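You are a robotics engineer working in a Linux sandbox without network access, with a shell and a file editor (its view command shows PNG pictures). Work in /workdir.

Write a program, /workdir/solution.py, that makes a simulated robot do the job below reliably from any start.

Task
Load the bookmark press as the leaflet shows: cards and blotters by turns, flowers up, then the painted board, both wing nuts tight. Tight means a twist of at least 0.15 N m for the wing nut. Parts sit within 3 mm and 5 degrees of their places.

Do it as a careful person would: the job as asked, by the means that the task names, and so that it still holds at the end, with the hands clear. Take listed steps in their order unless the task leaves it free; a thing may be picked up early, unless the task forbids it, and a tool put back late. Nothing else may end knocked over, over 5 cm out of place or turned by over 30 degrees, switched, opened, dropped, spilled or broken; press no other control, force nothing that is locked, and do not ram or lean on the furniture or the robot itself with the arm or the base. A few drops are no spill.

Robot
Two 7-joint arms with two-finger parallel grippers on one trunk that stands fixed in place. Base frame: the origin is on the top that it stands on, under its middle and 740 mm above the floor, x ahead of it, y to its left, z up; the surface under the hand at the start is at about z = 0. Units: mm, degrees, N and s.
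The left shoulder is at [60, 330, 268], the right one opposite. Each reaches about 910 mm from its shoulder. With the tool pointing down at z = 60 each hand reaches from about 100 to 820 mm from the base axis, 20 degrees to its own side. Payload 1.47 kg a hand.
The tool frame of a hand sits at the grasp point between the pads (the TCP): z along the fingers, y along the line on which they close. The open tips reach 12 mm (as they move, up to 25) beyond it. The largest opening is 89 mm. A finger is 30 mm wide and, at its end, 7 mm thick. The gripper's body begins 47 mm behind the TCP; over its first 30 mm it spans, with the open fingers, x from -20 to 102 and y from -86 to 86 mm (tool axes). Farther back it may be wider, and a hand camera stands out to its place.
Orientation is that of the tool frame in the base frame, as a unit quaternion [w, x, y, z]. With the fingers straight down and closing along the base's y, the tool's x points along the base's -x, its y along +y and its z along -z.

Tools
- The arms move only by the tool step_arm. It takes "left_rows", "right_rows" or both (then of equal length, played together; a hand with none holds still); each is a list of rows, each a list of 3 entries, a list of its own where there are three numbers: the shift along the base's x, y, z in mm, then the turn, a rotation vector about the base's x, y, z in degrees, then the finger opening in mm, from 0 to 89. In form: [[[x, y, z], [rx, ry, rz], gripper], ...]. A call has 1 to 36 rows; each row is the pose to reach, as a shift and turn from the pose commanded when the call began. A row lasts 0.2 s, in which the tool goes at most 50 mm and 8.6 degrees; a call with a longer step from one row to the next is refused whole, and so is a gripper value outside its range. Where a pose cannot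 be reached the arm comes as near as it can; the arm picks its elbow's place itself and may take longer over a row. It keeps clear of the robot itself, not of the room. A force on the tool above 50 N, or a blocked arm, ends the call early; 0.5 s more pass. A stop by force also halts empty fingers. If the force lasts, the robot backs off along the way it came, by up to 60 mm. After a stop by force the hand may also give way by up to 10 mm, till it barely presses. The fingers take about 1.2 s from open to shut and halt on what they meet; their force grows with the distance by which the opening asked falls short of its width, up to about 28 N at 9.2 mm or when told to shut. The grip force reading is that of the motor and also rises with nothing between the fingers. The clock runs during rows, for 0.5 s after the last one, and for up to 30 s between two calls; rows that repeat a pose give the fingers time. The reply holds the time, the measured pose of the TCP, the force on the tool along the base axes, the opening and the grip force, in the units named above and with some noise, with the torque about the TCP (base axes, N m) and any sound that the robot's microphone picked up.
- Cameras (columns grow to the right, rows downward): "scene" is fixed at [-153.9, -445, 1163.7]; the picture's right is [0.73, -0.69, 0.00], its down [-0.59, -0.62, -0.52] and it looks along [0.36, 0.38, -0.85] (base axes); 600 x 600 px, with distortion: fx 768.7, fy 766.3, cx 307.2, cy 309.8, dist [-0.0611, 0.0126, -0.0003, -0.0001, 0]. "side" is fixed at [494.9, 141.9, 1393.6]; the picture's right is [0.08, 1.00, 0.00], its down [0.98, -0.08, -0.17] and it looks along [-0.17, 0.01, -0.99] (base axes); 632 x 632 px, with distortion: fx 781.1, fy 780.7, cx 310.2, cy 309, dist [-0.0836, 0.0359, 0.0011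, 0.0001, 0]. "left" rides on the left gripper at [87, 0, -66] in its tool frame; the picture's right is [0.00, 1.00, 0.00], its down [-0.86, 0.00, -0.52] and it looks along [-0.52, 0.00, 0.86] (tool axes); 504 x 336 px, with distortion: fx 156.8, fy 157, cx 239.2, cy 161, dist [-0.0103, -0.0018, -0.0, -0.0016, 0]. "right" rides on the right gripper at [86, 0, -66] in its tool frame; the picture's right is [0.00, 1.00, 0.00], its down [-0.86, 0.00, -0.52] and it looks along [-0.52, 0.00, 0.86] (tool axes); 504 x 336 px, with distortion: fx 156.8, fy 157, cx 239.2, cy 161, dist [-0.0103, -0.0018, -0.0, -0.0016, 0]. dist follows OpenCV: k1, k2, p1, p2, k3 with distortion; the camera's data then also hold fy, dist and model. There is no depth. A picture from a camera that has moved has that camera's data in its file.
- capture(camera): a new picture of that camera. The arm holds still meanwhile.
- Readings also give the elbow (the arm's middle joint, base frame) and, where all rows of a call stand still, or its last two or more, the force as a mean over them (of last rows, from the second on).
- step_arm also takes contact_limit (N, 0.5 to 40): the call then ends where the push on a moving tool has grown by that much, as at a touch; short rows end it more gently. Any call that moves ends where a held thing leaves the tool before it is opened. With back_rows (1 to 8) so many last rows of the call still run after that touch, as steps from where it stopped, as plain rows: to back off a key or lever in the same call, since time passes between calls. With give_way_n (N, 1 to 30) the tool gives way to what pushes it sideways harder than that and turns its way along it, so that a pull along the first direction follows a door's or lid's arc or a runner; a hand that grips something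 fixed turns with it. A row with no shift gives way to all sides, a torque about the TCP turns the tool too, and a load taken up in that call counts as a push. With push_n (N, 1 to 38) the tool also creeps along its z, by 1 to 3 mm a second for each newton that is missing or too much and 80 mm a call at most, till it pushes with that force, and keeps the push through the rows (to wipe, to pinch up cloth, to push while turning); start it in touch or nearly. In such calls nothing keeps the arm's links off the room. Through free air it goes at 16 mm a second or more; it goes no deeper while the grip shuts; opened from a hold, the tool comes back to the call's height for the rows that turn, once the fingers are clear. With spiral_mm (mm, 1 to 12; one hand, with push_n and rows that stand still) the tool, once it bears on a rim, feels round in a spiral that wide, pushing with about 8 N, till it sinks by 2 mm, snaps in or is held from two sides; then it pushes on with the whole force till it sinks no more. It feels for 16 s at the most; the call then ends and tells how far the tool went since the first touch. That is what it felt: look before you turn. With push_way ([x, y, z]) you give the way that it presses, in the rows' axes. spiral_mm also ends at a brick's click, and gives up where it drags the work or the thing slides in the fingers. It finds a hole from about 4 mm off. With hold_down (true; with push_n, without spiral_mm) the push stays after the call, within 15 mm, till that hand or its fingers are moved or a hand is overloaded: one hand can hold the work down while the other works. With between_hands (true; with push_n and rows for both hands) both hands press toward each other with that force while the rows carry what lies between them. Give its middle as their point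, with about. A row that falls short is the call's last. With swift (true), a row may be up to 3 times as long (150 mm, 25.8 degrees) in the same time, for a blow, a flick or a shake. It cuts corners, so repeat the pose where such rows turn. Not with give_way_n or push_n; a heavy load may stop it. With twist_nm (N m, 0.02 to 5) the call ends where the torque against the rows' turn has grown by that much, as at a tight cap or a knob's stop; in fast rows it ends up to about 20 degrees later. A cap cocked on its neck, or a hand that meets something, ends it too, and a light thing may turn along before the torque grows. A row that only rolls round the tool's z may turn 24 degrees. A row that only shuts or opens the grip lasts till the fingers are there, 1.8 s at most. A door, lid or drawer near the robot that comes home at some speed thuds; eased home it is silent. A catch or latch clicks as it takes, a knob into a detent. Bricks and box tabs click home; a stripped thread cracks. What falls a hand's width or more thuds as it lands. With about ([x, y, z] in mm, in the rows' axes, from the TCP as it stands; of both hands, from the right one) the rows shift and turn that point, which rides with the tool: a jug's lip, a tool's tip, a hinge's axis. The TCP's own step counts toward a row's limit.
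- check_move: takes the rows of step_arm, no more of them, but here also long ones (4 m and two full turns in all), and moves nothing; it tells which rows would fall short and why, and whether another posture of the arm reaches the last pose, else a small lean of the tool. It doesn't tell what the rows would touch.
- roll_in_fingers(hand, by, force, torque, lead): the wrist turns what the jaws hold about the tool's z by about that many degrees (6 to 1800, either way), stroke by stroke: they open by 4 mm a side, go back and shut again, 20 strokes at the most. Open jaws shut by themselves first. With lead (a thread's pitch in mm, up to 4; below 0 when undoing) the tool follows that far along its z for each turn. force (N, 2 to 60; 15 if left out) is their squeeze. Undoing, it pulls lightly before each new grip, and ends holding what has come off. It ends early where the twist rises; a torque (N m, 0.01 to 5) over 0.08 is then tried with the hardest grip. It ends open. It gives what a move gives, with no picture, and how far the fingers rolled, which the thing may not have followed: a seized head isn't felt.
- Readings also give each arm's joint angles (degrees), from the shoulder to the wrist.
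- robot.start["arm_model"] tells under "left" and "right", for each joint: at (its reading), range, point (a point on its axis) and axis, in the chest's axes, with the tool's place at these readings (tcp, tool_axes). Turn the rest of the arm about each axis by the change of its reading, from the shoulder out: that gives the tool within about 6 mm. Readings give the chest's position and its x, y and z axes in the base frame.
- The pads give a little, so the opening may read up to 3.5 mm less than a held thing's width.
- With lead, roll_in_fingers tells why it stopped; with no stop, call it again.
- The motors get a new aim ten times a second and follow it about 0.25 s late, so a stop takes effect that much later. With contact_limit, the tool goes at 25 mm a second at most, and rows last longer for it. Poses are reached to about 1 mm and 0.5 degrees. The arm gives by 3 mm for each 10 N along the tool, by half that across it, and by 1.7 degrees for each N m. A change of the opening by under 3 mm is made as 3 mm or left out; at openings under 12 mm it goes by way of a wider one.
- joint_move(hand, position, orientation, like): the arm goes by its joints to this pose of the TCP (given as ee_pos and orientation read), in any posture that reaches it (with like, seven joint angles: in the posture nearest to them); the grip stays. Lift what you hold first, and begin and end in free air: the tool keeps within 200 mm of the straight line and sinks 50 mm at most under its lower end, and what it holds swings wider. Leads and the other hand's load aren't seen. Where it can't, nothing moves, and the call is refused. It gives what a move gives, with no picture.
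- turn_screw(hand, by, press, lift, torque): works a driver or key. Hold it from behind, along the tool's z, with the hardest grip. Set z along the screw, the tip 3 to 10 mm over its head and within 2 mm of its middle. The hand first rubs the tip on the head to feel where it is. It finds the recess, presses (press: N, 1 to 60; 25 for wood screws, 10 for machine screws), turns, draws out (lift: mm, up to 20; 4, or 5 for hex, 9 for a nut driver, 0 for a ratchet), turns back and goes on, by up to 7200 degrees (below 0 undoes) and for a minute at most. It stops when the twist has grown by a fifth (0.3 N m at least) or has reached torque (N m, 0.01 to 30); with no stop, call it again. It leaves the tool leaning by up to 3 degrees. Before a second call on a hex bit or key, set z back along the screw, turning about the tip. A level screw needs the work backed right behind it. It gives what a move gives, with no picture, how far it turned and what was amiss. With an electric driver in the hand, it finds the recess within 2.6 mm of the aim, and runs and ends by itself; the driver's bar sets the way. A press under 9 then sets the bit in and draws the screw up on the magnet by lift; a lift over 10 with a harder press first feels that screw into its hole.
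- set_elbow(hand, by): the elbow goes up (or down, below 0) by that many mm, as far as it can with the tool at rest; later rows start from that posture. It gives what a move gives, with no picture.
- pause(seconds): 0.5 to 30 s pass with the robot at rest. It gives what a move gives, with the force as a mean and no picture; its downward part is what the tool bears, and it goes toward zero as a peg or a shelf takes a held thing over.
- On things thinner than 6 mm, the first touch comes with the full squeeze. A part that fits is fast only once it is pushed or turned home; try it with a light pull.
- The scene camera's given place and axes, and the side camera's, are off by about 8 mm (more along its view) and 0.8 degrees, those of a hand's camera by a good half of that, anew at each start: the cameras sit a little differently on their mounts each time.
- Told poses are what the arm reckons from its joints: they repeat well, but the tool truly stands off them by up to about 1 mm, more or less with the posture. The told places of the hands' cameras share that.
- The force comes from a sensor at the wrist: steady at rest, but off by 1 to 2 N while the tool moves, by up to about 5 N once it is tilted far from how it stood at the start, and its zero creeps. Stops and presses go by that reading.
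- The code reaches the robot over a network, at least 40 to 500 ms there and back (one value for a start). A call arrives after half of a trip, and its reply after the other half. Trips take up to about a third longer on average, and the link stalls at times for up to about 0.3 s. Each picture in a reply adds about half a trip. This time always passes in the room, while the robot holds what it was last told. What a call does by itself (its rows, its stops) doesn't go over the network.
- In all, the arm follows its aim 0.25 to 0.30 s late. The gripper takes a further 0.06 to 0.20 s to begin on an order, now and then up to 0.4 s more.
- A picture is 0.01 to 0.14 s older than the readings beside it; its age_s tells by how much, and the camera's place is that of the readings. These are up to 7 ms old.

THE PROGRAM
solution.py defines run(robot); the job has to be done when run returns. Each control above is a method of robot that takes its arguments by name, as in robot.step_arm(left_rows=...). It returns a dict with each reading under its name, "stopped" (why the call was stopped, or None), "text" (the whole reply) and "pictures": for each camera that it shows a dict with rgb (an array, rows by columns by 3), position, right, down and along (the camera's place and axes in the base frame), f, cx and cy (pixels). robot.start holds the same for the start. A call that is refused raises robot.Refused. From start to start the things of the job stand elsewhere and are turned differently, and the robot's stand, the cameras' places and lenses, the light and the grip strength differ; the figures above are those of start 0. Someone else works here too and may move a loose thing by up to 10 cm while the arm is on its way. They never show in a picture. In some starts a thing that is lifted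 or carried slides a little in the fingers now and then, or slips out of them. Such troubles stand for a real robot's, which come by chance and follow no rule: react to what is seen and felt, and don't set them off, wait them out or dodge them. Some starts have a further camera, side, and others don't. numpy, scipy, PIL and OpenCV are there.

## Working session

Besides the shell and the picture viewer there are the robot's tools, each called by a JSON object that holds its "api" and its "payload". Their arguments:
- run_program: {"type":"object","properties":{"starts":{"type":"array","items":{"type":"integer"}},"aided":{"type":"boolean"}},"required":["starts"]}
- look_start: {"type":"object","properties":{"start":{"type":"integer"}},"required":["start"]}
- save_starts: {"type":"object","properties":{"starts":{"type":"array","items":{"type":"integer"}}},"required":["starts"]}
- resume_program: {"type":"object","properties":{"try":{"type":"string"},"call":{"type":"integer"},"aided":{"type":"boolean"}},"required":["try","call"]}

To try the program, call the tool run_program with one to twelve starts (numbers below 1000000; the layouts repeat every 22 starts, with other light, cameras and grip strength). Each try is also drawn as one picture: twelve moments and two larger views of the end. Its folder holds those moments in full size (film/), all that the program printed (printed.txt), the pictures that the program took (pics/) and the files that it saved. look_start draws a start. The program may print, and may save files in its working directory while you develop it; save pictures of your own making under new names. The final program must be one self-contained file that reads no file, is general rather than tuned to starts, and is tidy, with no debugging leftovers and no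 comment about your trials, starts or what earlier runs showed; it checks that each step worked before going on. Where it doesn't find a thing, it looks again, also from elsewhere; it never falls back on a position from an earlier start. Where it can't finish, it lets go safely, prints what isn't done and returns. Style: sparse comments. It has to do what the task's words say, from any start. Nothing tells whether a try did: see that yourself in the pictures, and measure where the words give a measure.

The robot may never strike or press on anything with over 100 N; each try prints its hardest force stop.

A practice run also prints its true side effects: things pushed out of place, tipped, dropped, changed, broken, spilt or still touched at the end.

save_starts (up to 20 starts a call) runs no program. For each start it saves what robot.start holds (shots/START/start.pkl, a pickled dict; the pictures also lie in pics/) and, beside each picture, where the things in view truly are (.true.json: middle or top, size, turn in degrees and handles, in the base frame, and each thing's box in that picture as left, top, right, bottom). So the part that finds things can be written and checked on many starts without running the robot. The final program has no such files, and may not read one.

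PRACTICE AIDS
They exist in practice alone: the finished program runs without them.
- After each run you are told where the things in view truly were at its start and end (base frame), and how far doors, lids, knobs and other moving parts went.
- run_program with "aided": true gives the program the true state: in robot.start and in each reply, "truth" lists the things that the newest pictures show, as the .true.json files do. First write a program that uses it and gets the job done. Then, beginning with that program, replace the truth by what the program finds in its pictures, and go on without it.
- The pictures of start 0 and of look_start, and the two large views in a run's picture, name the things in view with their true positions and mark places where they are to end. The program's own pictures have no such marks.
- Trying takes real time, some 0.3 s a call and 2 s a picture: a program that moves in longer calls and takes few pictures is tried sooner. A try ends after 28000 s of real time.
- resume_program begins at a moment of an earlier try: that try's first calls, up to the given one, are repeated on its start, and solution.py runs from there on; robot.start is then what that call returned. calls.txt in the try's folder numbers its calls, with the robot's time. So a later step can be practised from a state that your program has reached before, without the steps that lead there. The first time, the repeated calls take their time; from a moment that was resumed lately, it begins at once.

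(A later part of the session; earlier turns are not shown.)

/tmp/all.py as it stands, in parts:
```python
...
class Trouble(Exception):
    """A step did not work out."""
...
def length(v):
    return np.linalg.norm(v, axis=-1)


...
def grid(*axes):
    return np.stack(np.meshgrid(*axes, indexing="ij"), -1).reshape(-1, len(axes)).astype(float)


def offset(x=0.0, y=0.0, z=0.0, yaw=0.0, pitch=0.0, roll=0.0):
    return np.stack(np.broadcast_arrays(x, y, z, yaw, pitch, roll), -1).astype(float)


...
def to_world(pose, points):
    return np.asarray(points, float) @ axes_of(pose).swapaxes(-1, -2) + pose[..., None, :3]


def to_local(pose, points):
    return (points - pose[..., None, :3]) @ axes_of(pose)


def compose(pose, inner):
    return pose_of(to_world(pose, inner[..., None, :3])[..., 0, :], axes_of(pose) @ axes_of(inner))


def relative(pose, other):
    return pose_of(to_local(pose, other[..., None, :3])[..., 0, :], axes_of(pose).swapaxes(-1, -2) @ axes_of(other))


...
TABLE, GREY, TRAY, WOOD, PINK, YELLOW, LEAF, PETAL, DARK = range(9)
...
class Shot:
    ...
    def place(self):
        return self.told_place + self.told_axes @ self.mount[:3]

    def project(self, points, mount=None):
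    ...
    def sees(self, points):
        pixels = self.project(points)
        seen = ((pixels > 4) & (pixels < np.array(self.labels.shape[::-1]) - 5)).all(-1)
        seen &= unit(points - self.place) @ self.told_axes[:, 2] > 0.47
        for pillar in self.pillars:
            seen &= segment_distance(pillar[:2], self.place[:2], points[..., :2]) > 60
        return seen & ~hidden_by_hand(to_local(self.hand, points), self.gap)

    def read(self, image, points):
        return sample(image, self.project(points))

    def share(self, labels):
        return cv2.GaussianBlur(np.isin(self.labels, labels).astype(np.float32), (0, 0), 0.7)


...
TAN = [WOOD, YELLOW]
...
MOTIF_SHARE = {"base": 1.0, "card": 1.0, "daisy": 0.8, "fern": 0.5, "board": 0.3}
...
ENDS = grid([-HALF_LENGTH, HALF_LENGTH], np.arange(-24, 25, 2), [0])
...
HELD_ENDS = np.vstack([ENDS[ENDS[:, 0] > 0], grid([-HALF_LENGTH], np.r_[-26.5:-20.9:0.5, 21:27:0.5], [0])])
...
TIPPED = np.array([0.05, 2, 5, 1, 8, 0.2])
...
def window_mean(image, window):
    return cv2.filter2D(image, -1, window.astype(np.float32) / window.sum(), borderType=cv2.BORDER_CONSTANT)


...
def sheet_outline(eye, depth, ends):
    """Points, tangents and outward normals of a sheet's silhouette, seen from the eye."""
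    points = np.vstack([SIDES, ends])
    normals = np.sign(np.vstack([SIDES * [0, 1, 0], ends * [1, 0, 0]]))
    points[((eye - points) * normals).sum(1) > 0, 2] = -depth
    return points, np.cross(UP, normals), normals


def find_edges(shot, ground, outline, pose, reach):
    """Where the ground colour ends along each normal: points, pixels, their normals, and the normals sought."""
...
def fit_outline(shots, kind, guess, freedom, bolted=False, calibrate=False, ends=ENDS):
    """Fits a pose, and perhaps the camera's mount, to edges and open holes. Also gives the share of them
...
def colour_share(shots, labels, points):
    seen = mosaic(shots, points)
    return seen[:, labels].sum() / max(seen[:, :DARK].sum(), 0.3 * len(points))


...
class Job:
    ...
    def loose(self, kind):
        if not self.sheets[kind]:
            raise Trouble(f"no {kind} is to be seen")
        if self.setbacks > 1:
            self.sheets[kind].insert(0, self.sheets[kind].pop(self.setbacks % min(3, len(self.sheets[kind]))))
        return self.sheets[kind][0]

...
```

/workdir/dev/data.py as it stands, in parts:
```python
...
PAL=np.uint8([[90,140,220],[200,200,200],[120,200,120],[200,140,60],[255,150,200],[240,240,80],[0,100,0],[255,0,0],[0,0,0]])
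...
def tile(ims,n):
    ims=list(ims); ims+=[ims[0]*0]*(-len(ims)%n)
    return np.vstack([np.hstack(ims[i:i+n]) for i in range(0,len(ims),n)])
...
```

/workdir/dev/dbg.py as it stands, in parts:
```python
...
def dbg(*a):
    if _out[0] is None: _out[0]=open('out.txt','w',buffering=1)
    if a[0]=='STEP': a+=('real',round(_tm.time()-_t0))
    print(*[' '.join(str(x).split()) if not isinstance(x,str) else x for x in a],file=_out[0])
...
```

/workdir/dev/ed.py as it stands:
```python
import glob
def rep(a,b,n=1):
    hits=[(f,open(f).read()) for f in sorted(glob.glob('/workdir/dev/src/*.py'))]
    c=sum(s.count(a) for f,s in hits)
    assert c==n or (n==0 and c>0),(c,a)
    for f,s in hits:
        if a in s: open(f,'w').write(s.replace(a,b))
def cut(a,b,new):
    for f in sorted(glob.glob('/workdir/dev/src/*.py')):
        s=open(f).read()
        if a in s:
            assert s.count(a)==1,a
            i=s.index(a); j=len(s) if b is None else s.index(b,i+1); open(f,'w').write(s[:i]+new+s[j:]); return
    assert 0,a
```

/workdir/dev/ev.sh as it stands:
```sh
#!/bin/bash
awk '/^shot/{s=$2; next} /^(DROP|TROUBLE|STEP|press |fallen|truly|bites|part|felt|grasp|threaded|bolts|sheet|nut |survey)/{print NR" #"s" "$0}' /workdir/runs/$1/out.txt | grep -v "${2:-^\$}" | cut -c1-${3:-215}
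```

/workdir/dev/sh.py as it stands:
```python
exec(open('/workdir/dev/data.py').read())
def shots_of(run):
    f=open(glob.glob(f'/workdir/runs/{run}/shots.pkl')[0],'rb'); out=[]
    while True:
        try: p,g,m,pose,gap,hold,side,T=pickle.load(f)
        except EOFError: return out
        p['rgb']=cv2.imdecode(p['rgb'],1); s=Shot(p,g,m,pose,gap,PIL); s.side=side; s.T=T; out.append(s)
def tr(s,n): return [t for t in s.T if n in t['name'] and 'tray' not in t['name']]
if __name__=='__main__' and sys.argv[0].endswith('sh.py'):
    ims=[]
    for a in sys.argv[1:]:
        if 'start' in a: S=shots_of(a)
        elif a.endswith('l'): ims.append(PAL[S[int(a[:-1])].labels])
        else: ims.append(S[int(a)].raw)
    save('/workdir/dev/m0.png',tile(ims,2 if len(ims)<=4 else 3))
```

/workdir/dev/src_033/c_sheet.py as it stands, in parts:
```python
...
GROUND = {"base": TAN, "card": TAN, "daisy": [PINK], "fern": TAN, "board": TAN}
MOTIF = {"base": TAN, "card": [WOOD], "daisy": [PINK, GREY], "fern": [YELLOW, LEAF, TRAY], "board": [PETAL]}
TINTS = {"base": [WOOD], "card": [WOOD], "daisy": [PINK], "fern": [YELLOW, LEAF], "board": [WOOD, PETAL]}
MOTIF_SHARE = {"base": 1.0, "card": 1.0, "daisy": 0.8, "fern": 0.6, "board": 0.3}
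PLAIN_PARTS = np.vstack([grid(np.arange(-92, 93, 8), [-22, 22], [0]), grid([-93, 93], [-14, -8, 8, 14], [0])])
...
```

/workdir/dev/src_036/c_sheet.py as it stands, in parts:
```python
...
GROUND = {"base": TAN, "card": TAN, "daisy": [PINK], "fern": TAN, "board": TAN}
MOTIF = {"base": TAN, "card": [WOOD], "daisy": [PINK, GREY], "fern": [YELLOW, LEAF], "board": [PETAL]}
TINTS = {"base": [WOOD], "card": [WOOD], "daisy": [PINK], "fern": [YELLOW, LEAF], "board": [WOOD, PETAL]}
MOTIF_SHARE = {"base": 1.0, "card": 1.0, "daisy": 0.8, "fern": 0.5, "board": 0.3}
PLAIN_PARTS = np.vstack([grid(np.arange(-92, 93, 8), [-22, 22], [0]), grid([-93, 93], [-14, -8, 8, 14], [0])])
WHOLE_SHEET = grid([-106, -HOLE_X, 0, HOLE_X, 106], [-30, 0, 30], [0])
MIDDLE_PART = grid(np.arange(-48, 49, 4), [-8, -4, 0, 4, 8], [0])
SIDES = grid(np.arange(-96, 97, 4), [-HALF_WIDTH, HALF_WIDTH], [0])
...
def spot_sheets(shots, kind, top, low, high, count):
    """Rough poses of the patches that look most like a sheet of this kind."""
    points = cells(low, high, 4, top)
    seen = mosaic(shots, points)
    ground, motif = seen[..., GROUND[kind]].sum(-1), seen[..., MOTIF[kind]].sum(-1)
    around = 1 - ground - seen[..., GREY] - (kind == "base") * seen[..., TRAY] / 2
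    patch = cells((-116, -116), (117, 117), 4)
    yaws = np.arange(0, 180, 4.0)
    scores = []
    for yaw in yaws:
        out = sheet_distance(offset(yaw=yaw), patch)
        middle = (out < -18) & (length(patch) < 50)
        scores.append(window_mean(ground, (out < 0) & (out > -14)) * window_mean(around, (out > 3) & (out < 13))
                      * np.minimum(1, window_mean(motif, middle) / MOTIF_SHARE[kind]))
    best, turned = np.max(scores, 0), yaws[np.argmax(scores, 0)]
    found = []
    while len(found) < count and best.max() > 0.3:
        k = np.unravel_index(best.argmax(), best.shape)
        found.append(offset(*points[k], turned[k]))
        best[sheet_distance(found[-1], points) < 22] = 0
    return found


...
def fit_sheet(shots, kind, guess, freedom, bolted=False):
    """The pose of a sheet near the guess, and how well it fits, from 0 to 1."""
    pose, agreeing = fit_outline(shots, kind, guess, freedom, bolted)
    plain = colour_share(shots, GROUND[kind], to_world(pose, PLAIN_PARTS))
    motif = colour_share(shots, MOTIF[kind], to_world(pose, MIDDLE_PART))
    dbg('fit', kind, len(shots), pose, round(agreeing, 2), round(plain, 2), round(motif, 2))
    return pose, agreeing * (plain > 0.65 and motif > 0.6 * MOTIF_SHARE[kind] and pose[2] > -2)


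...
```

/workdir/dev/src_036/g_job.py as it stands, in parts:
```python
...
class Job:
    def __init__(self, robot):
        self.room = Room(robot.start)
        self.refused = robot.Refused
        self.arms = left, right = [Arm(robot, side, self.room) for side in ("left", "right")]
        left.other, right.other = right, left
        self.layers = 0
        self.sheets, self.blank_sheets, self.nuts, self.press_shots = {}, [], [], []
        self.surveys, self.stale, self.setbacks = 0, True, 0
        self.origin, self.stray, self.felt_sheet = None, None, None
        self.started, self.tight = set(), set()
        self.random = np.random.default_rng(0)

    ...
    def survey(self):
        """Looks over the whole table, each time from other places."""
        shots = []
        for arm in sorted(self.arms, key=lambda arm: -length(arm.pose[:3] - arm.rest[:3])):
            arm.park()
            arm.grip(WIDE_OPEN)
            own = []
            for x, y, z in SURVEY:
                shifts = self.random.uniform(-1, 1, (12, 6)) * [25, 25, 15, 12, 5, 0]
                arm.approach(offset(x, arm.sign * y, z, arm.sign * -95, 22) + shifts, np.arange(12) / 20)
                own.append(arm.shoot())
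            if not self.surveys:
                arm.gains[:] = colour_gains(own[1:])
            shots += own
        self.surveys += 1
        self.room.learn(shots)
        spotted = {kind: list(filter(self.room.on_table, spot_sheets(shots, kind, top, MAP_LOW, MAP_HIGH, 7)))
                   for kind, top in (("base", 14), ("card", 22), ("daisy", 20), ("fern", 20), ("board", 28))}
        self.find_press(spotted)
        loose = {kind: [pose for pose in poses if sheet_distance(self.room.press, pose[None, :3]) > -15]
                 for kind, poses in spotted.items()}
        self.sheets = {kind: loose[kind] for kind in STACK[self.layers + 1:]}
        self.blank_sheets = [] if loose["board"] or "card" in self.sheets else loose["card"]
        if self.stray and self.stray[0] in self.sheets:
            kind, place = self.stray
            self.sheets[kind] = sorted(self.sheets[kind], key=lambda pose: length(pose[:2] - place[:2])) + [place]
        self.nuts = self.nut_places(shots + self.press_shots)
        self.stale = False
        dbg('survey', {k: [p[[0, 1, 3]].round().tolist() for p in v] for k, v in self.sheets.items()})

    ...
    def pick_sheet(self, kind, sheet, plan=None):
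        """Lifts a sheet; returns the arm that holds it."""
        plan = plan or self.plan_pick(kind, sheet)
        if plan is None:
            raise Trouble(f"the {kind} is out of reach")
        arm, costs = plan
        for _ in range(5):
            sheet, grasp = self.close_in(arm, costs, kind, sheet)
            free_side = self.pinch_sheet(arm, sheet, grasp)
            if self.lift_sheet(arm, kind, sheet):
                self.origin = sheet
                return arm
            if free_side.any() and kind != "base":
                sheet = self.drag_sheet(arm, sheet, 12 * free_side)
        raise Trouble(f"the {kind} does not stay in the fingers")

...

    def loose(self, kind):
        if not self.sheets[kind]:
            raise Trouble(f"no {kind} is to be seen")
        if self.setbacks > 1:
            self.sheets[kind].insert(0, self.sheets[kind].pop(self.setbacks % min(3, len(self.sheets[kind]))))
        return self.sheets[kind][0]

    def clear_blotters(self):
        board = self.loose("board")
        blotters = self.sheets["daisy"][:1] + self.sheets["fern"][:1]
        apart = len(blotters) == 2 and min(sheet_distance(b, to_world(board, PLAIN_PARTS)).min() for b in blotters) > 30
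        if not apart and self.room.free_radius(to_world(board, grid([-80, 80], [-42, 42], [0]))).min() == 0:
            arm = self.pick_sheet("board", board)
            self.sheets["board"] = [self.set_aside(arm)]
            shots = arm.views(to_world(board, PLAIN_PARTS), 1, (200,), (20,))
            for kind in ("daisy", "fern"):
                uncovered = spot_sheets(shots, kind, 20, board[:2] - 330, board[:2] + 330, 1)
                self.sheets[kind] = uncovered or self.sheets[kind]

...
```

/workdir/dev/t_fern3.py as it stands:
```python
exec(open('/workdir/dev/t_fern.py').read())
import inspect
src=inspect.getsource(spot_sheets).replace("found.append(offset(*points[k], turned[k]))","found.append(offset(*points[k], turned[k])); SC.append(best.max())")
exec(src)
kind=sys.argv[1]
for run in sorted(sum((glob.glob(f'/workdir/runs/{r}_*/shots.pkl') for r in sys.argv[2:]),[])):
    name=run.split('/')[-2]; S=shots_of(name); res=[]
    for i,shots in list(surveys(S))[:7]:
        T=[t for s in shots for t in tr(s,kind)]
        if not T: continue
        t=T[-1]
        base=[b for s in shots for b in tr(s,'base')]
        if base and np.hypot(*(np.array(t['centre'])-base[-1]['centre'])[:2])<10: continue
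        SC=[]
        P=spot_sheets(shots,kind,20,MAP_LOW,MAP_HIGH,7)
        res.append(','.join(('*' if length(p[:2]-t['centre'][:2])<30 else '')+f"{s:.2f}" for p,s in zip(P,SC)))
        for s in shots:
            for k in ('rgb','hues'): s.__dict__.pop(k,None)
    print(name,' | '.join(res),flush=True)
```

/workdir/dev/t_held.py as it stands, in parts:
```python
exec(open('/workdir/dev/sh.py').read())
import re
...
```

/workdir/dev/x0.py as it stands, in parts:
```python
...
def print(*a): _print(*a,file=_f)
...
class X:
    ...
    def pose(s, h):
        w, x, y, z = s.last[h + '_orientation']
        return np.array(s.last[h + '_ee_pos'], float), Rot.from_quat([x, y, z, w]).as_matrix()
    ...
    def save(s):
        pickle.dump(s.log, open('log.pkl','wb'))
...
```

View /workdir/dev/m0.png

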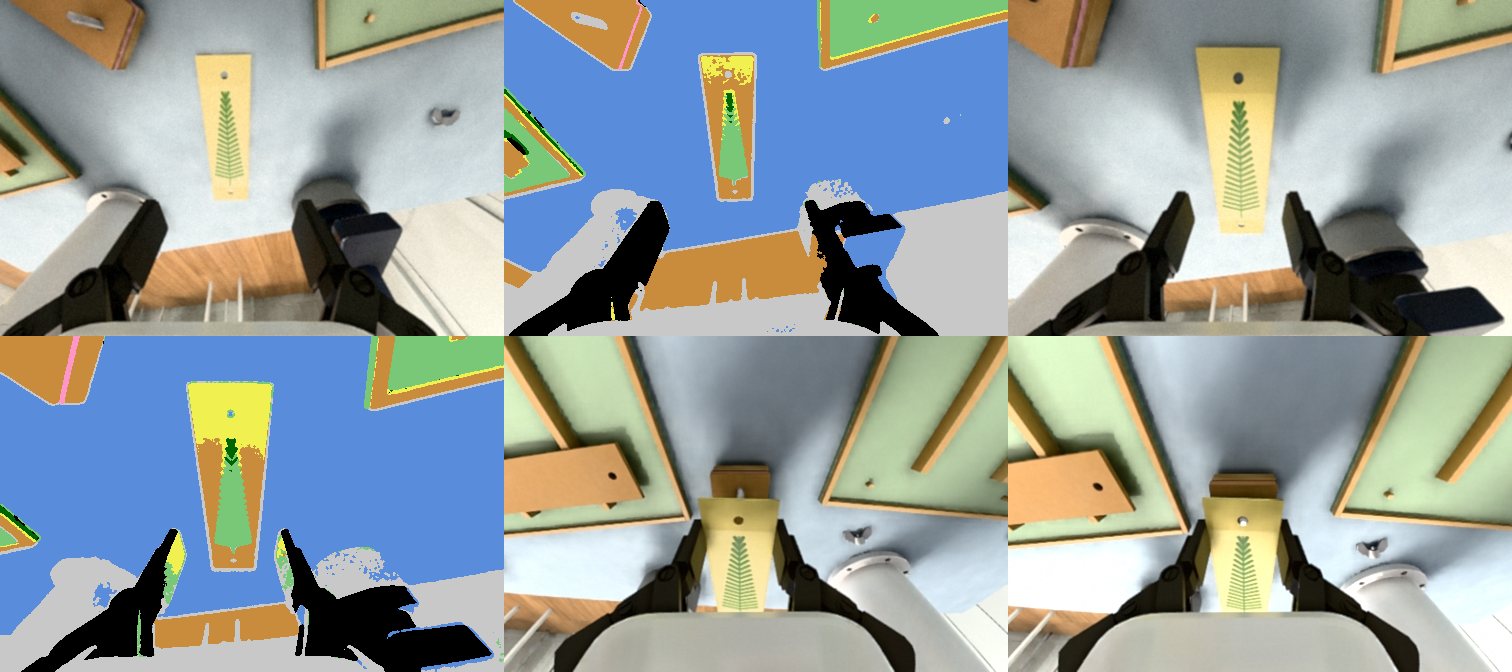

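```bash
cd /workdir && python - <<'EOF'
exec(open('dev/ed.py').read())
rep('"fern": [YELLOW, LEAF], "board": [PETAL]','"fern": [YELLOW, LEAF, TRAY], "board": [PETAL]')
rep('"fern": 0.5, "board": 0.3','"fern": 0.6, "board": 0.3')
rep('''        middle = (out < -18) & (length(patch) < 50)
''','''        middle, ends = (out < -18) & (length(patch) < 50), (out < -12) & (length(patch) > 72)
''')
rep('''                      * np.minimum(1, window_mean(motif, middle) / MOTIF_SHARE[kind]))
''','''                      * np.minimum(1, window_mean(motif, middle) / MOTIF_SHARE[kind])
                      * np.minimum(1, 1.5 - 2.5 * window_mean(seen[..., TRAY], ends)))
''')
rep('''MIDDLE_PART = grid(''','''END_PARTS = grid([-90, -82, -74, 74, 82, 90], [-13, -8, 8, 13], [0])
MIDDLE_PART = grid(''')
rep('''    dbg('fit', kind, len(shots), pose, round(agreeing, 2), round(plain, 2), round(motif, 2))
    return pose, agreeing * (plain > 0.65 and motif > 0.6 * MOTIF_SHARE[kind] and pose[2] > -2)
''','''    green = colour_share(shots, [TRAY], to_world(pose, END_PARTS))
    dbg('fit', kind, len(shots), pose, round(agreeing, 2), round(plain, 2), round(motif, 2), round(green, 2))
    return pose, agreeing * (plain > 0.65 and motif > 0.6 * MOTIF_SHARE[kind] and green < 0.3 and pose[2] > -2)
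''')
EOF
timeout 575 python dev/t_fern3.py fern 031 035 036 2>&1 | cut -c1-220
```

```text
031_start0 *0.61,0.36,0.35,0.34,0.32,0.31,0.31 | *0.87,0.43,0.43,0.41,0.36,0.35,0.33 | *0.88,0.42,0.42,0.35,0.34,0.33,0.31 | *0.87,0.43,0.35,0.34,0.34,0.33,0.33 | *0.76,0.34 | *0.68,0.34 | *0.65,0.34,0.30
031_start1 *0.72,0.40,0.40,0.37,0.34,0.33,0.32 | *0.85,0.41,0.41,0.41,0.37,0.35,0.33 | *0.87,0.43,0.42,0.40,0.38,0.35,0.34 | *0.70,0.33
031_start10 *0.53,0.37,0.35,0.34,0.30 | *0.82,0.44,0.44,0.41,0.37,0.35,0.34 | *0.86,0.45,0.43,0.41,0.37,0.36,0.34 | *0.84,0.43,0.36,0.35,0.33,0.33,0.32 | *0.64,0.34,0.31
031_start11 *0.53,0.38,0.33 | *0.86,0.41,0.40,0.36,0.33,0.33,0.32 | *0.65,0.37,0.33,0.31
031_start13 *0.65,0.41,0.34,0.34,0.34,0.33,0.33 | *0.87,0.45,0.44,0.43,0.41,0.35,0.33
031_start16 *0.63,0.37,0.35,0.34,0.32,0.32,0.30 | *0.88,0.44,0.43,0.41,0.40,0.37,0.33 | *0.88,0.44,0.43,0.42,0.40,0.35,0.32 | *0.88,0.43,0.42,0.42,0.40,0.36,0.33 | *0.64,0.34,0.32,0.32
031_start19 *0.51,0.45,0.38,0.37,0.36,0.35,0.34 | *0.88,0.45,0.43,0.43,0.41,0.36,0.33 | *0.85,0.48,0.43,0.43,0.40,0.34,0.34 | *0.88,0.44,0.41,0.35,0.33,0.33,0.33 | *0.64,0.35
031_start21 *0.67,0.40,0.36,0.30 | *0.88,0.44,0.43,0.41,0.39,0.37,0.33 | *0.88,0.45,0.43,0.41,0.38,0.37,0.33 | *0.88,0.44,0.42,0.42,0.38,0.36,0.33 | *0.60,0.36,0.31
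031_start4 *0.45,0.34,0.33,0.33,0.31 | *0.82,0.42,0.41,0.41,0.36,0.35,0.35 | *0.85,0.42,0.41,0.40,0.37,0.35,0.34 | *0.85,0.41,0.38,0.36,0.35,0.34,0.34
031_start5 *0.65,0.37,0.35,0.35,0.33,0.32,0.31 | *0.84,0.44,0.43,0.41,0.36,0.35,0.33 | *0.84,0.43,0.43,0.40,0.36,0.36,0.34 | *0.83,0.41,0.36,0.34,0.33,0.32,0.32 | *0.74,0.34
031_start7 *0.44,0.42,0.38,0.35,0.33,0.32,0.32 | *0.83,0.43,0.43,0.42,0.34,0.33,0.32 | *0.86,0.43,0.42,0.41,0.35,0.34,0.32 | *0.84,0.44,0.43,0.40,0.33,0.32,0.32 | *0.86,0.42,0.42,0.41,0.37,0.33,0.33 | *0.87,0.42,0.42,0.4
031_start8 *0.80,0.37,0.35,0.33,0.31,0.31,0.30 | *0.86,0.42,0.42,0.41,0.36,0.36,0.32 | *0.88,0.42,0.42,0.41,0.36,0.35,0.33 | *0.87,0.42,0.42,0.42,0.36,0.35,0.33
035_start115 *0.71,0.37,0.36,0.35,0.34,0.34,0.33 | *0.86,0.43,0.42,0.42,0.36,0.35,0.34 | *0.87,0.43,0.42,0.41,0.37,0.35,0.33 | *0.79,0.32,0.32 | *0.65,0.33,0.32,0.31,0.30 | *0.63,0.32,0.31,0.31
035_start123 *0.66,0.43,0.37,0.33,0.33,0.32,0.31 | *0.87,0.45,0.42,0.42,0.40,0.37,0.34 | *0.85,0.44,0.44,0.44,0.41,0.35,0.33 | *0.70,0.35,0.34,0.33 | *0.55,0.34,0.33,0.32 | *0.67,0.34,0.32,0.31
035_start129 0.40,0.38,0.30 | *0.83,0.46,0.44,0.42,0.39,0.35,0.34 | *0.84,0.44,0.44,0.40,0.36,0.35,0.32 | *0.83,0.43,0.43,0.40,0.37,0.37,0.33 | *0.83,0.44,0.43,0.43,0.40,0.36,0.34 | *0.60,0.44,0.43,0.43,0.36,0.33,0.30 | 
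035_start130 *0.62,0.38,0.37,0.36,0.33,0.33,0.32 | *0.86,0.44,0.44,0.37,0.37,0.36,0.35 | *0.89,0.38,0.37,0.37,0.36,0.36,0.35 | *0.89,0.38,0.38,0.37,0.37,0.37,0.33 | *0.76 | *0.64 | *0.63
035_start131 *0.44,0.36,0.34,0.33,0.32,0.31,0.31 | *0.85,0.44,0.43,0.40,0.40,0.34,0.34 | *0.85,0.45,0.43,0.42,0.38,0.36,0.33 | *0.72,0.34,0.32 | *0.56,0.34,0.31 | *0.58,0.34,0.31 | *0.63,0.36,0.30
035_start222 *0.61,0.39,0.37,0.34,0.34,0.33,0.33 | *0.85,0.42,0.42,0.41,0.37,0.37,0.33 | *0.87,0.41,0.41,0.41,0.40,0.35,0.33 | *0.85,0.42,0.41,0.40,0.39,0.36,0.33 | *0.71,0.35,0.30 | *0.74,0.38,0.31,0.31 | *0.70,0.36,0.3
035_start229 *0.73,0.40,0.39,0.39,0.35,0.31 | *0.82,0.40,0.36,0.34,0.33,0.33,0.33 | *0.84,0.42,0.42,0.42,0.38,0.35,0.32 | *0.84,0.37,0.35,0.35,0.34,0.34,0.33
035_start231 *0.45 | *0.85,0.41,0.41,0.40,0.40,0.39,0.34 | *0.85,0.42,0.41,0.41,0.40,0.37,0.35 | *0.85,0.41,0.41,0.40,0.40,0.38,0.34 | 0.42,0.42,0.41,0.40,0.37,0.35,0.31 | *0.82,0.41,0.40,0.36,0.32,0.32,0.31 | *0.70,0.35
036_start119 *0.57,0.37,0.35,0.35 | *0.83,0.43,0.42,0.42,0.38,0.35,0.34 | *0.82,0.38,0.36,0.36,0.34,0.33,0.33 | *0.74,0.36,0.35,0.33,0.31 | *0.74,0.36,0.36,0.32,0.32,0.30
036_start129 0.40,0.38,0.30 | *0.85,0.44,0.44,0.43,0.40,0.37,0.33 | *0.73,0.35,0.33 | *0.86,0.50,0.42,0.35,0.35,0.33,0.30 | *0.62,0.34,0.31
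036_start130 *0.63,0.38,0.36,0.36,0.33,0.33,0.32 | *0.87,0.44,0.43,0.43,0.38,0.37,0.37 | *0.80,0.44,0.43,0.43,0.42,0.37,0.37 | *0.60,0.45,0.44,0.44,0.42,0.38,0.37
036_start131 *0.44,0.36,0.33,0.32,0.32,0.31,0.30 | *0.86,0.44,0.41,0.41,0.39,0.36,0.33 | *0.71,0.34,0.31 | *0.61,0.34,0.32 | *0.60,0.34,0.32 | *0.62,0.34,0.32 | *0.61,0.34,0.31
036_start222 *0.61,0.39,0.36,0.34,0.34,0.33,0.33 | *0.86,0.42,0.41,0.40,0.38,0.36,0.34 | *0.76,0.35,0.31 | *0.62,0.36
036_start231 *0.45 | *0.85,0.41,0.41,0.40,0.40,0.37,0.34 | *0.85,0.42,0.41,0.41,0.40,0.37,0.35 | *0.74,0.36,0.32,0.31 | *0.64,0.44,0.36,0.32,0.31 | *0.67,0.41,0.35,0.30 | 0.50,0.38,0.37,0.34,0.32,0.31
```

```bash
cd /workdir && cat > dev/t_fern2.py <<'EOF'
exec(open('/workdir/dev/sh.py').read())
import re
for run in sorted(sum((glob.glob(f'/workdir/runs/{r}_*/shots.pkl') for r in sys.argv[1:]),[])):
    name=run.split('/')[-2]; S=shots_of(name); n=0; good={}; bad=[]
    for l in open(run.replace('shots.pkl','out.txt')):
        if l.startswith('shot'): n=int(l.split()[1])
        m=re.match(r'fit (\w+) (\d) \[(.*?)\] (\S+) (\S+) (\S+)',l)
        if m and float(m[4])>0.35 and float(m[5])>0.65 and (m[1]=='fern' or float(m[6])>0.6*MOTIF_SHARE[m[1]]):
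            shots=S[n-int(m[2])+1:n+1]; p=np.array(m[3].split(),float)
            T=[t for s in shots for t in tr(s,m[1])]
            true=any(length(p[:2]-t['centre'][:2])<8 for t in T) or not S[n].T
            y=round(float(colour_share(shots,[TRAY],to_world(p,END_PARTS))),2)
            if true: good[m[1]]=max(good.get(m[1],0),y)
            else: bad.append(y)
            for s in shots:
                for k in ('rgb','hues'): s.__dict__.pop(k,None)
    print(name,'true',good,'false',sorted(bad)[:8],flush=True)
EOF
timeout 575 python dev/t_fern2.py 031 032 035 036 2>&1 | cut -c1-170
```

```text
031_start0 true {'base': 0, 'board': 0, 'card': 0, 'daisy': 0, 'fern': 0} false []
031_start1 true {'base': 0, 'board': 0, 'card': 0, 'daisy': 0, 'fern': 0} false []
031_start10 true {'base': 0, 'board': 0, 'card': 0, 'daisy': 0, 'fern': 0} false []
031_start11 true {'base': 0, 'board': 0, 'card': 0, 'daisy': 0, 'fern': 0} false []
031_start13 true {'base': 0, 'board': 0, 'card': 0, 'daisy': 0, 'fern': 0} false []
031_start16 true {'base': 0, 'board': 0, 'card': 0, 'daisy': 0, 'fern': 0} false []
031_start19 true {'base': 0, 'board': 0, 'card': 0, 'daisy': 0, 'fern': 0} false []
031_start21 true {'base': 0, 'board': 0, 'card': 0, 'daisy': 0, 'fern': 0} false []
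031_start4 true {'base': 0, 'board': 0, 'card': 0, 'daisy': 0, 'fern': 0} false []
031_start5 true {'base': 0, 'board': 0, 'card': 0, 'daisy': 0, 'fern': 0} false []
031_start7 true {'base': 0, 'board': 0, 'card': 0, 'daisy': 0} false []
031_start8 true {'base': 0, 'board': 0, 'card': 0, 'daisy': 0, 'fern': 0} false []
032_start110 true {'base': 0, 'board': 0, 'card': 0, 'daisy': 0, 'fern': 0} false []
032_start111 true {'base': 0, 'board': 0, 'card': 0, 'daisy': 0, 'fern': 0} false []
032_start113 true {'base': 0.07, 'board': 0, 'card': 0, 'daisy': 0, 'fern': 0} false []
032_start115 true {'base': 0, 'board': 0, 'card': 0, 'daisy': 0, 'fern': 0} false []
032_start118 true {'base': 0, 'board': 0, 'card': 0, 'daisy': 0, 'fern': 0} false []
032_start119 true {'base': 0, 'board': 0, 'card': 0, 'daisy': 0, 'fern': 0} false []
032_start120 true {'base': 0, 'board': 0, 'card': 0, 'daisy': 0, 'fern': 0} false []
032_start123 true {'base': 0, 'board': 0, 'card': 0, 'daisy': 0, 'fern': 0} false []
032_start125 true {'base': 0, 'board': 0, 'card': 0, 'daisy': 0, 'fern': 0} false []
032_start129 true {'base': 0, 'board': 0, 'card': 0, 'daisy': 0, 'fern': 0} false []
032_start130 true {'base': 0, 'board': 0, 'card': 0, 'daisy': 0, 'fern': 0} false []
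032_start131 true {'base': 0, 'board': 0, 'card': 0, 'daisy': 0, 'fern': 0} false []
035_start115 true {'base': 0, 'board': 0, 'card': 0, 'daisy': 0, 'fern': 0} false [0.0, 0.0]
035_start123 true {'base': 0, 'board': 0, 'card': 0, 'daisy': 0, 'fern': 0} false []
035_start129 true {'base': 0, 'board': 0, 'card': 0, 'daisy': 0, 'fern': 0} false [0.0, 0.0, 0.0, 0.0, 0.0, 0.0, 0.33, 0.58]
035_start130 true {'base': 0, 'board': 0, 'card': 0, 'daisy': 0, 'fern': 0} false [0.0, 0.0]
035_start131 true {'base': 0, 'board': 0, 'card': 0, 'daisy': 0, 'fern': 0} false [0.0, 0.0, 0.06, 0.21, 0.23, 0.46, 0.5, 0.52]
035_start222 true {'base': 0, 'board': 0, 'card': 0, 'daisy': 0, 'fern': 0} false [0.0, 0.0, 0.0, 0.0, 0.01, 0.01, 0.35, 0.42]
035_start229 true {'base': 0, 'board': 0, 'card': 0, 'daisy': 0, 'fern': 0} false []
035_start231 true {'base': 0, 'board': 0, 'card': 0, 'daisy': 0, 'fern': 0} false [0.0, 0.0, 0.0, 0.0, 0.0, 0.0, 0.0, 0.0]
036_start119 true {'base': 0, 'board': 0, 'card': 0, 'daisy': 0, 'fern': 0} false []
036_start129 true {'base': 0, 'board': 0, 'card': 0, 'daisy': 0, 'fern': 0} false []
036_start130 true {'base': 0, 'board': 0, 'card': 0, 'daisy': 0, 'fern': 0} false []
036_start131 true {'base': 0, 'board': 0, 'card': 0, 'daisy': 0, 'fern': 0.38} false []
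036_start222 true {'base': 0, 'board': 0, 'card': 0, 'daisy': 0, 'fern': 0} false []
036_start231 true {'base': 0, 'board': 0, 'card': 0, 'daisy': 0, 'fern': 0} false [0.0, 0.0]
```

```bash
cd /workdir && python - <<'EOF'
exec(open('dev/ed.py').read())
rep('''        middle, ends = (out < -18) & (length(patch) < 50), (out < -12) & (length(patch) > 72)
''','''        middle = (out < -18) & (length(patch) < 50)
''')
rep('''                      * np.minimum(1, window_mean(motif, middle) / MOTIF_SHARE[kind])
                      * np.minimum(1, 1.5 - 2.5 * window_mean(seen[..., TRAY], ends)))
''','''                      * np.minimum(1, window_mean(motif, middle) / MOTIF_SHARE[kind]))
''')
rep('''    around = 1 - ground''','''    motif -= (kind == "fern") * 0.6 * seen[..., TRAY]
    around = 1 - ground''')
rep('''    green = colour_share(shots, [TRAY], to_world(pose, END_PARTS))
    dbg('fit', kind, len(shots), pose, round(agreeing, 2), round(plain, 2), round(motif, 2), round(green, 2))
    return pose, agreeing * (plain > 0.65 and motif > 0.6 * MOTIF_SHARE[kind] and green < 0.3 and pose[2] > -2)
''','''    agreeing *= 1 - colour_share(shots, [TRAY], to_world(pose, END_PARTS))
    dbg('fit', kind, len(shots), pose, round(agreeing, 2), round(plain, 2), round(motif, 2))
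    return pose, agreeing * (plain > 0.65 and motif > 0.6 * MOTIF_SHARE[kind] and pose[2] > -2)
''')
EOF
timeout 575 python dev/t_fern3.py fern 035 036 2>&1 | cut -c1-220;  bash dev/ev.sh 036_start231 'bolts\|press \|felt\|grasp' 200 | sed -n '/layer 4/,/layer 5/p' | tail -22;  bash dev/ev.sh 035_start231 'bolts\|press \|felt\|grasp' 200 | sed -n '/layer 4/,/layer 5/p' | head -22
```

```text
035_start115 *0.71,0.38,0.35,0.34,0.30,0.30 | *0.86,0.43,0.41 | *0.87,0.41,0.41 | *0.79 | *0.65,0.31 | *0.63,0.30
035_start123 *0.66,0.33,0.33,0.31 | *0.87,0.42,0.40 | *0.85,0.41,0.40,0.32 | *0.70,0.33,0.31 | *0.55,0.33,0.33,0.31 | *0.67,0.33
035_start129 0.42,0.40 | *0.83,0.40,0.39,0.31,0.30,0.30 | *0.84,0.41,0.40,0.30,0.30,0.30 | *0.83,0.41,0.38,0.31 | *0.83,0.40,0.39,0.32,0.31,0.30 | *0.60,0.40,0.32,0.31 | *0.79,0.32,0.31
035_start130 *0.62,0.38,0.32 | *0.86,0.37,0.35,0.34,0.32 | *0.89,0.40,0.38,0.35,0.33,0.33 | *0.89,0.40,0.40,0.34,0.33,0.32 | *0.76 | *0.64 | *0.63
035_start131 *0.44,0.41,0.35,0.33 | *0.85,0.41,0.37,0.31 | *0.85,0.38,0.32,0.31,0.31 | *0.72,0.33,0.30 | *0.56,0.33 | *0.58,0.31,0.31 | *0.63,0.33
035_start222 *0.61,0.37,0.36,0.32,0.31 | *0.85,0.39,0.36,0.31 | *0.87,0.37,0.33 | *0.85,0.38,0.37,0.30 | *0.71,0.31 | *0.74,0.32,0.30 | *0.70,0.31,0.30
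035_start229 *0.73,0.36,0.31 | *0.82,0.32 | *0.84,0.36,0.34 | *0.84,0.41,0.36,0.32,0.30
035_start231 *0.45 | *0.85,0.37,0.36,0.33,0.31,0.31 | *0.85,0.35,0.34,0.33 | *0.85,0.35,0.33,0.33 | 0.35,0.33,0.32 | *0.82,0.37,0.33,0.33,0.30 | *0.70,0.32
036_start119 *0.57,0.30 | *0.83,0.43,0.36,0.31,0.30 | *0.82,0.40,0.37,0.32,0.31 | *0.74,0.34,0.32,0.31,0.30 | *0.74,0.36,0.32,0.32,0.31,0.30
036_start129 0.41,0.40 | *0.85,0.41,0.40,0.30,0.30,0.30,0.30 | *0.73,0.32,0.31 | *0.86,0.41,0.32 | *0.62,0.31,0.31
036_start130 *0.63,0.37,0.31,0.30 | *0.87,0.36,0.35,0.34,0.30,0.30 | *0.80,0.33 | *0.60,0.31
036_start131 *0.44,0.40,0.34,0.33 | *0.86,0.39,0.37,0.31,0.31,0.30 | *0.71,0.32,0.31,0.30 | *0.61,0.33 | *0.60,0.32,0.32,0.30 | *0.62,0.32 | *0.61,0.31
036_start222 *0.61,0.37,0.37,0.33,0.30 | *0.86,0.37,0.37,0.31 | *0.76,0.30,0.30 | *0.62,0.31,0.30
036_start231 *0.45 | *0.85,0.35,0.35 | *0.85,0.37,0.32,0.31,0.30,0.30 | *0.74,0.31 | *0.64,0.35,0.32,0.30 | *0.67,0.34,0.31,0.30 | 0.50,0.36,0.32,0.30
895 #146 fallen fern [214.51 -37.38 -3.7 1.96 0.35 -7.39] -0.12
896 #146 truly ('T', [340.0, 296.0, 8.0], -1.0, 171) ('T', [242.0, 147.0, 25.0], -86.0, 0)
966 #157 survey {'fern': [[340.0, 296.0, 0.0], [268.0, 348.0, 96.0], [342.0, 299.0, 180.0]], 'card': [[256.0, 452.0, 96.0], [540.0, -236.0, 84.0]], 'board': [[552.0, -240.0, 72.0]]}
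990 #162 sheet [339.54 295.53 10.38 -0.67 1.02 9.71] ('T', [340.0, 296.0, 8.0], -1.0, 171)
1004 #165 TROUBLE the left hand did not arrive (stopped in row 6 (left hand): the held thing left the tool; the commanded pose is now the measured one)
1031 #168 fallen fern [114.41 -80.04 3.67 -91.68 0.1 -90. ] -0.08
1032 #168 truly ('T', [339.0, 297.0, 32.0], 0.0, 171) ('T', [242.0, 147.0, 25.0], -86.0, 0)
1103 #179 survey {'fern': [[312.0, 272.0, 8.0], [256.0, 316.0, 76.0], [340.0, 300.0, -180.0]], 'card': [[256.0, 452.0, 96.0], [540.0, -236.0, 80.0]], 'board': [[556.0, -240.0, 68.0]]}
1127 #184 sheet [314.91 279.18 3.5 2.06 -0.57 0.93] ('T', [339.0, 297.0, 32.0], 0.0, 171)
1142 #187 TROUBLE the right hand did not arrive (stopped in row 8 (right hand): the held thing left the tool; the commanded pose is now the measured one)
1165 #190 fallen fern [-75.78 -71.04 7.98 80.51 -17.51 -0.01] 0.46
1166 #190 truly ('T', [317.0, 76.0, 31.0], -6.0, 163) ('T', [242.0, 147.0, 25.0], -86.0, 0)
1167 #190 bites [ 8. 8. 8. 8. 8. 8. 8. 5.54 8.31 8. 8. 8. 8. 8. 8. 8. 8. 11.98]
1245 #201 survey {'fern': [[388.0, 128.0, 56.0], [400.0, 140.0, -125.0]], 'card': [[256.0, 452.0, 96.0]], 'board': [[556.0, -244.0, 68.0]]}
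1269 #206 sheet [ 397.36 136.26 2.56 -125.08 -0.13 1.33] ('T', [398.0, 136.0, 1.0], 55.0, 180)
1301 #209 TROUBLE the fern lay face down
1318 #212 fallen fern [-134.66 -66.83 -0.05 80.01 0.07 -54.79] -0.41
1319 #212 truly ('T', [364.0, -360.0, 1.0], 0.0, 0) ('T', [242.0, 147.0, 25.0], -86.0, 0)
1389 #223 survey {'fern': [[364.0, -360.0, 0.0], [321.0, -360.0, -180.0]], 'card': [[256.0, 452.0, 96.0]], 'board': [[556.0, -244.0, 68.0]]}
1414 #228 sheet [ 363.59 -360.36 2.64 0.27 -0.28 -1.72] ('T', [364.0, -360.0, 1.0], 0.0, 0)
1436 #233 threaded [0. 0.] 7 False [ 0.4 -0.06 -6.97 0.17 0.75 -0.23] ('T', [242.0, 147.0, 45.0], 94.0, 1) ('T', [242.0, 147.0, 25.0], -86.0, 0)
1447 #233 STEP layer 5 (card) real 1264
1080 #172 STEP layer 4 (fern) real 983
1094 #174 sheet [ 333.62 -125.78 21.04 83.97 -0.2 0.49] ('T', [334.0, -126.0, 19.0], -96.0, 0)
1127 #178 TROUBLE the fern lay face down
1144 #181 fallen fern [209.99 -33.94 25.38 4.15 11.57 61.89] -0.82
1145 #181 truly ('T', [441.0, 180.0, 1.0], 90.0, 180) ('T', [241.0, 169.0, 25.0], -86.0, 0)
1212 #192 survey {'fern': [[432.0, 180.0, 88.0], [332.0, 392.0, 8.0], [292.0, 448.0, 68.0], [436.0, -100.0, 84.0], [216.0, 452.0, 96.0], [316.0, 532.0, 8.0], [356.0, -200.0, 176.0], [441.0, 219.0, 90.
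1237 #197 sheet [440.94 180.28 2.38 90.27 0.03 0.87] ('T', [441.0, 180.0, 1.0], 90.0, 180)
1252 #200 TROUBLE the left hand did not arrive (stopped in row 7 (left hand): the held thing left the tool; the commanded pose is now the measured one)
1271 #203 fallen fern [ 67.81 -97.24 32.15 42.01 -18.9 35.64] -0.79
1272 #203 truly ('T', [441.0, 180.0, 23.0], 90.0, 180) ('T', [241.0, 169.0, 25.0], -86.0, 0)
1338 #214 survey {'fern': [[396.0, 224.0, 112.0], [324.0, 328.0, 136.0], [332.0, 392.0, 8.0], [292.0, 468.0, 124.0], [216.0, 452.0, 96.0], [316.0, 532.0, 8.0], [432.0, -176.0, 84.0], [396.0, 231.0, 13
1371 #219 TROUBLE the fern is not where it was
1386 #222 fallen fern [ 80.19 -79.23 43.65 30.87 -9.23 24.76] -0.85
1387 #222 truly ('T', [441.0, 180.0, 23.0], 90.0, 180) ('T', [241.0, 169.0, 25.0], -86.0, 0)
1456 #233 survey {'fern': [[396.0, 224.0, 116.0], [336.0, 396.0, 8.0], [292.0, 448.0, 68.0], [216.0, 452.0, 96.0], [316.0, 532.0, 8.0], [436.0, -100.0, 84.0], [356.0, -200.0, 176.0], [396.0, 231.0, 13
1483 #238 sheet [399.2 226.17 3.23 117.8 -0.17 0.75] ('T', [441.0, 180.0, 23.0], 90.0, 180)
1498 #241 TROUBLE the right hand did not arrive (stopped in row 17 (right hand): the held thing left the tool; the commanded pose is now the measured one)
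1521 #244 fallen fern [205.91 -30.79 26.17 5.43 13.32 62.99] -0.79
1522 #244 truly ('T', [336.0, -309.0, 1.0], -3.0, 180) ('T', [241.0, 169.0, 25.0], -86.0, 0)
1590 #255 survey {'fern': [[340.0, -312.0, 0.0], [360.0, -160.0, 172.0], [436.0, -100.0, 84.0], [332.0, 392.0, 8.0], [216.0, 452.0, 96.0], [288.0, 472.0, 124.0], [316.0, 532.0, 4.0], [340.0, -300.0, 1
1622 #260 TROUBLE the fern is not where it was
1639 #263 fallen fern [209.25 -20.93 25.51 6.09 12.81 35.47] -0.8
```

```bash
cd /workdir && python - <<'EOF'
exec(open('dev/ed.py').read())
cut('    def loose(self, kind):','    def clear_blotters','''    def loose(self, kind):
        """The likeliest sheet of this kind. Those that were tried in vain are less likely."""
        sheets = self.sheets[kind]
        if not sheets:
            raise Trouble(f"no {kind} is to be seen")
        tries = [sum(length(sheet[:2] - other[:2]) < 30 for other in self.tried) for sheet in sheets]
        sheets.insert(0, sheets.pop(np.argmin(tries + 0.4 * np.arange(len(sheets)))))
        self.tried.append(sheets[0])
        return sheets[0]

''')
rep('''                self.origin = sheet
''','''                self.origin, self.tried = sheet, []
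''')
rep('self.sheets, self.blank_sheets, self.nuts, self.press_shots = {}, [], [], []','self.sheets, self.blank_sheets, self.tried, self.nuts, self.press_shots = {}, [], [], [], []')
rep('''            self.sheets[kind] = sorted(self.sheets[kind], key=lambda pose: length(pose[:2] - place[:2])) + [place]
''','''            self.sheets[kind].sort(key=lambda pose: length(pose[:2] - place[:2]) > 120)
            self.sheets[kind].insert(3, place)
''')
EOF
cat > /tmp/v.py <<'EOF'
exec(open('/workdir/dev/sh.py').read())
S=shots_of('036_start119'); s=S[125]
g=compose(s.hand,offset(63.3,0,-14.23,0,-0.73))
for e in (ENDS,HELD_ENDS):
    p,f=fit_outline([s],'fern',g,TIPPED,ends=e); print(relative(s.hand,p),f)
o=sheet_outline(to_local(g,s.place)[0],2.5,HELD_ENDS)
ims=[]
for pose,reach in ((g,14),(p,2.5)):
    pts,edges,*_,sought=find_edges(s,s.share(TAN),o,pose,reach); print(len(pts),len(sought))
    im=cv2.resize(s.raw,None,fx=4,fy=4)
    w=to_world(pose,o[0])
    for q in s.project(w[s.sees(w)]): cv2.circle(im,tuple(np.int32(q*4+2)),2,(0,0,255),-1)
    for q in edges: cv2.circle(im,tuple(np.int32(q*4+2)),2,(255,0,0),-1)
    ims.append(im[480:1150,680:1240])
ims.append(cv2.resize(PAL[s.labels],None,fx=4,fy=4,interpolation=0)[480:1150,680:1240])
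save('/workdir/dev/m0.png',tile(ims,3))
EOF
python /tmp/v.py
```

```text
[ 63.32  -1.8  -28.41  -1.74   7.73   0.03] 0.15625
[ 63.3   -2.01 -28.8   -1.88   7.86   0.06] 0.15625
36 68
41 112
```

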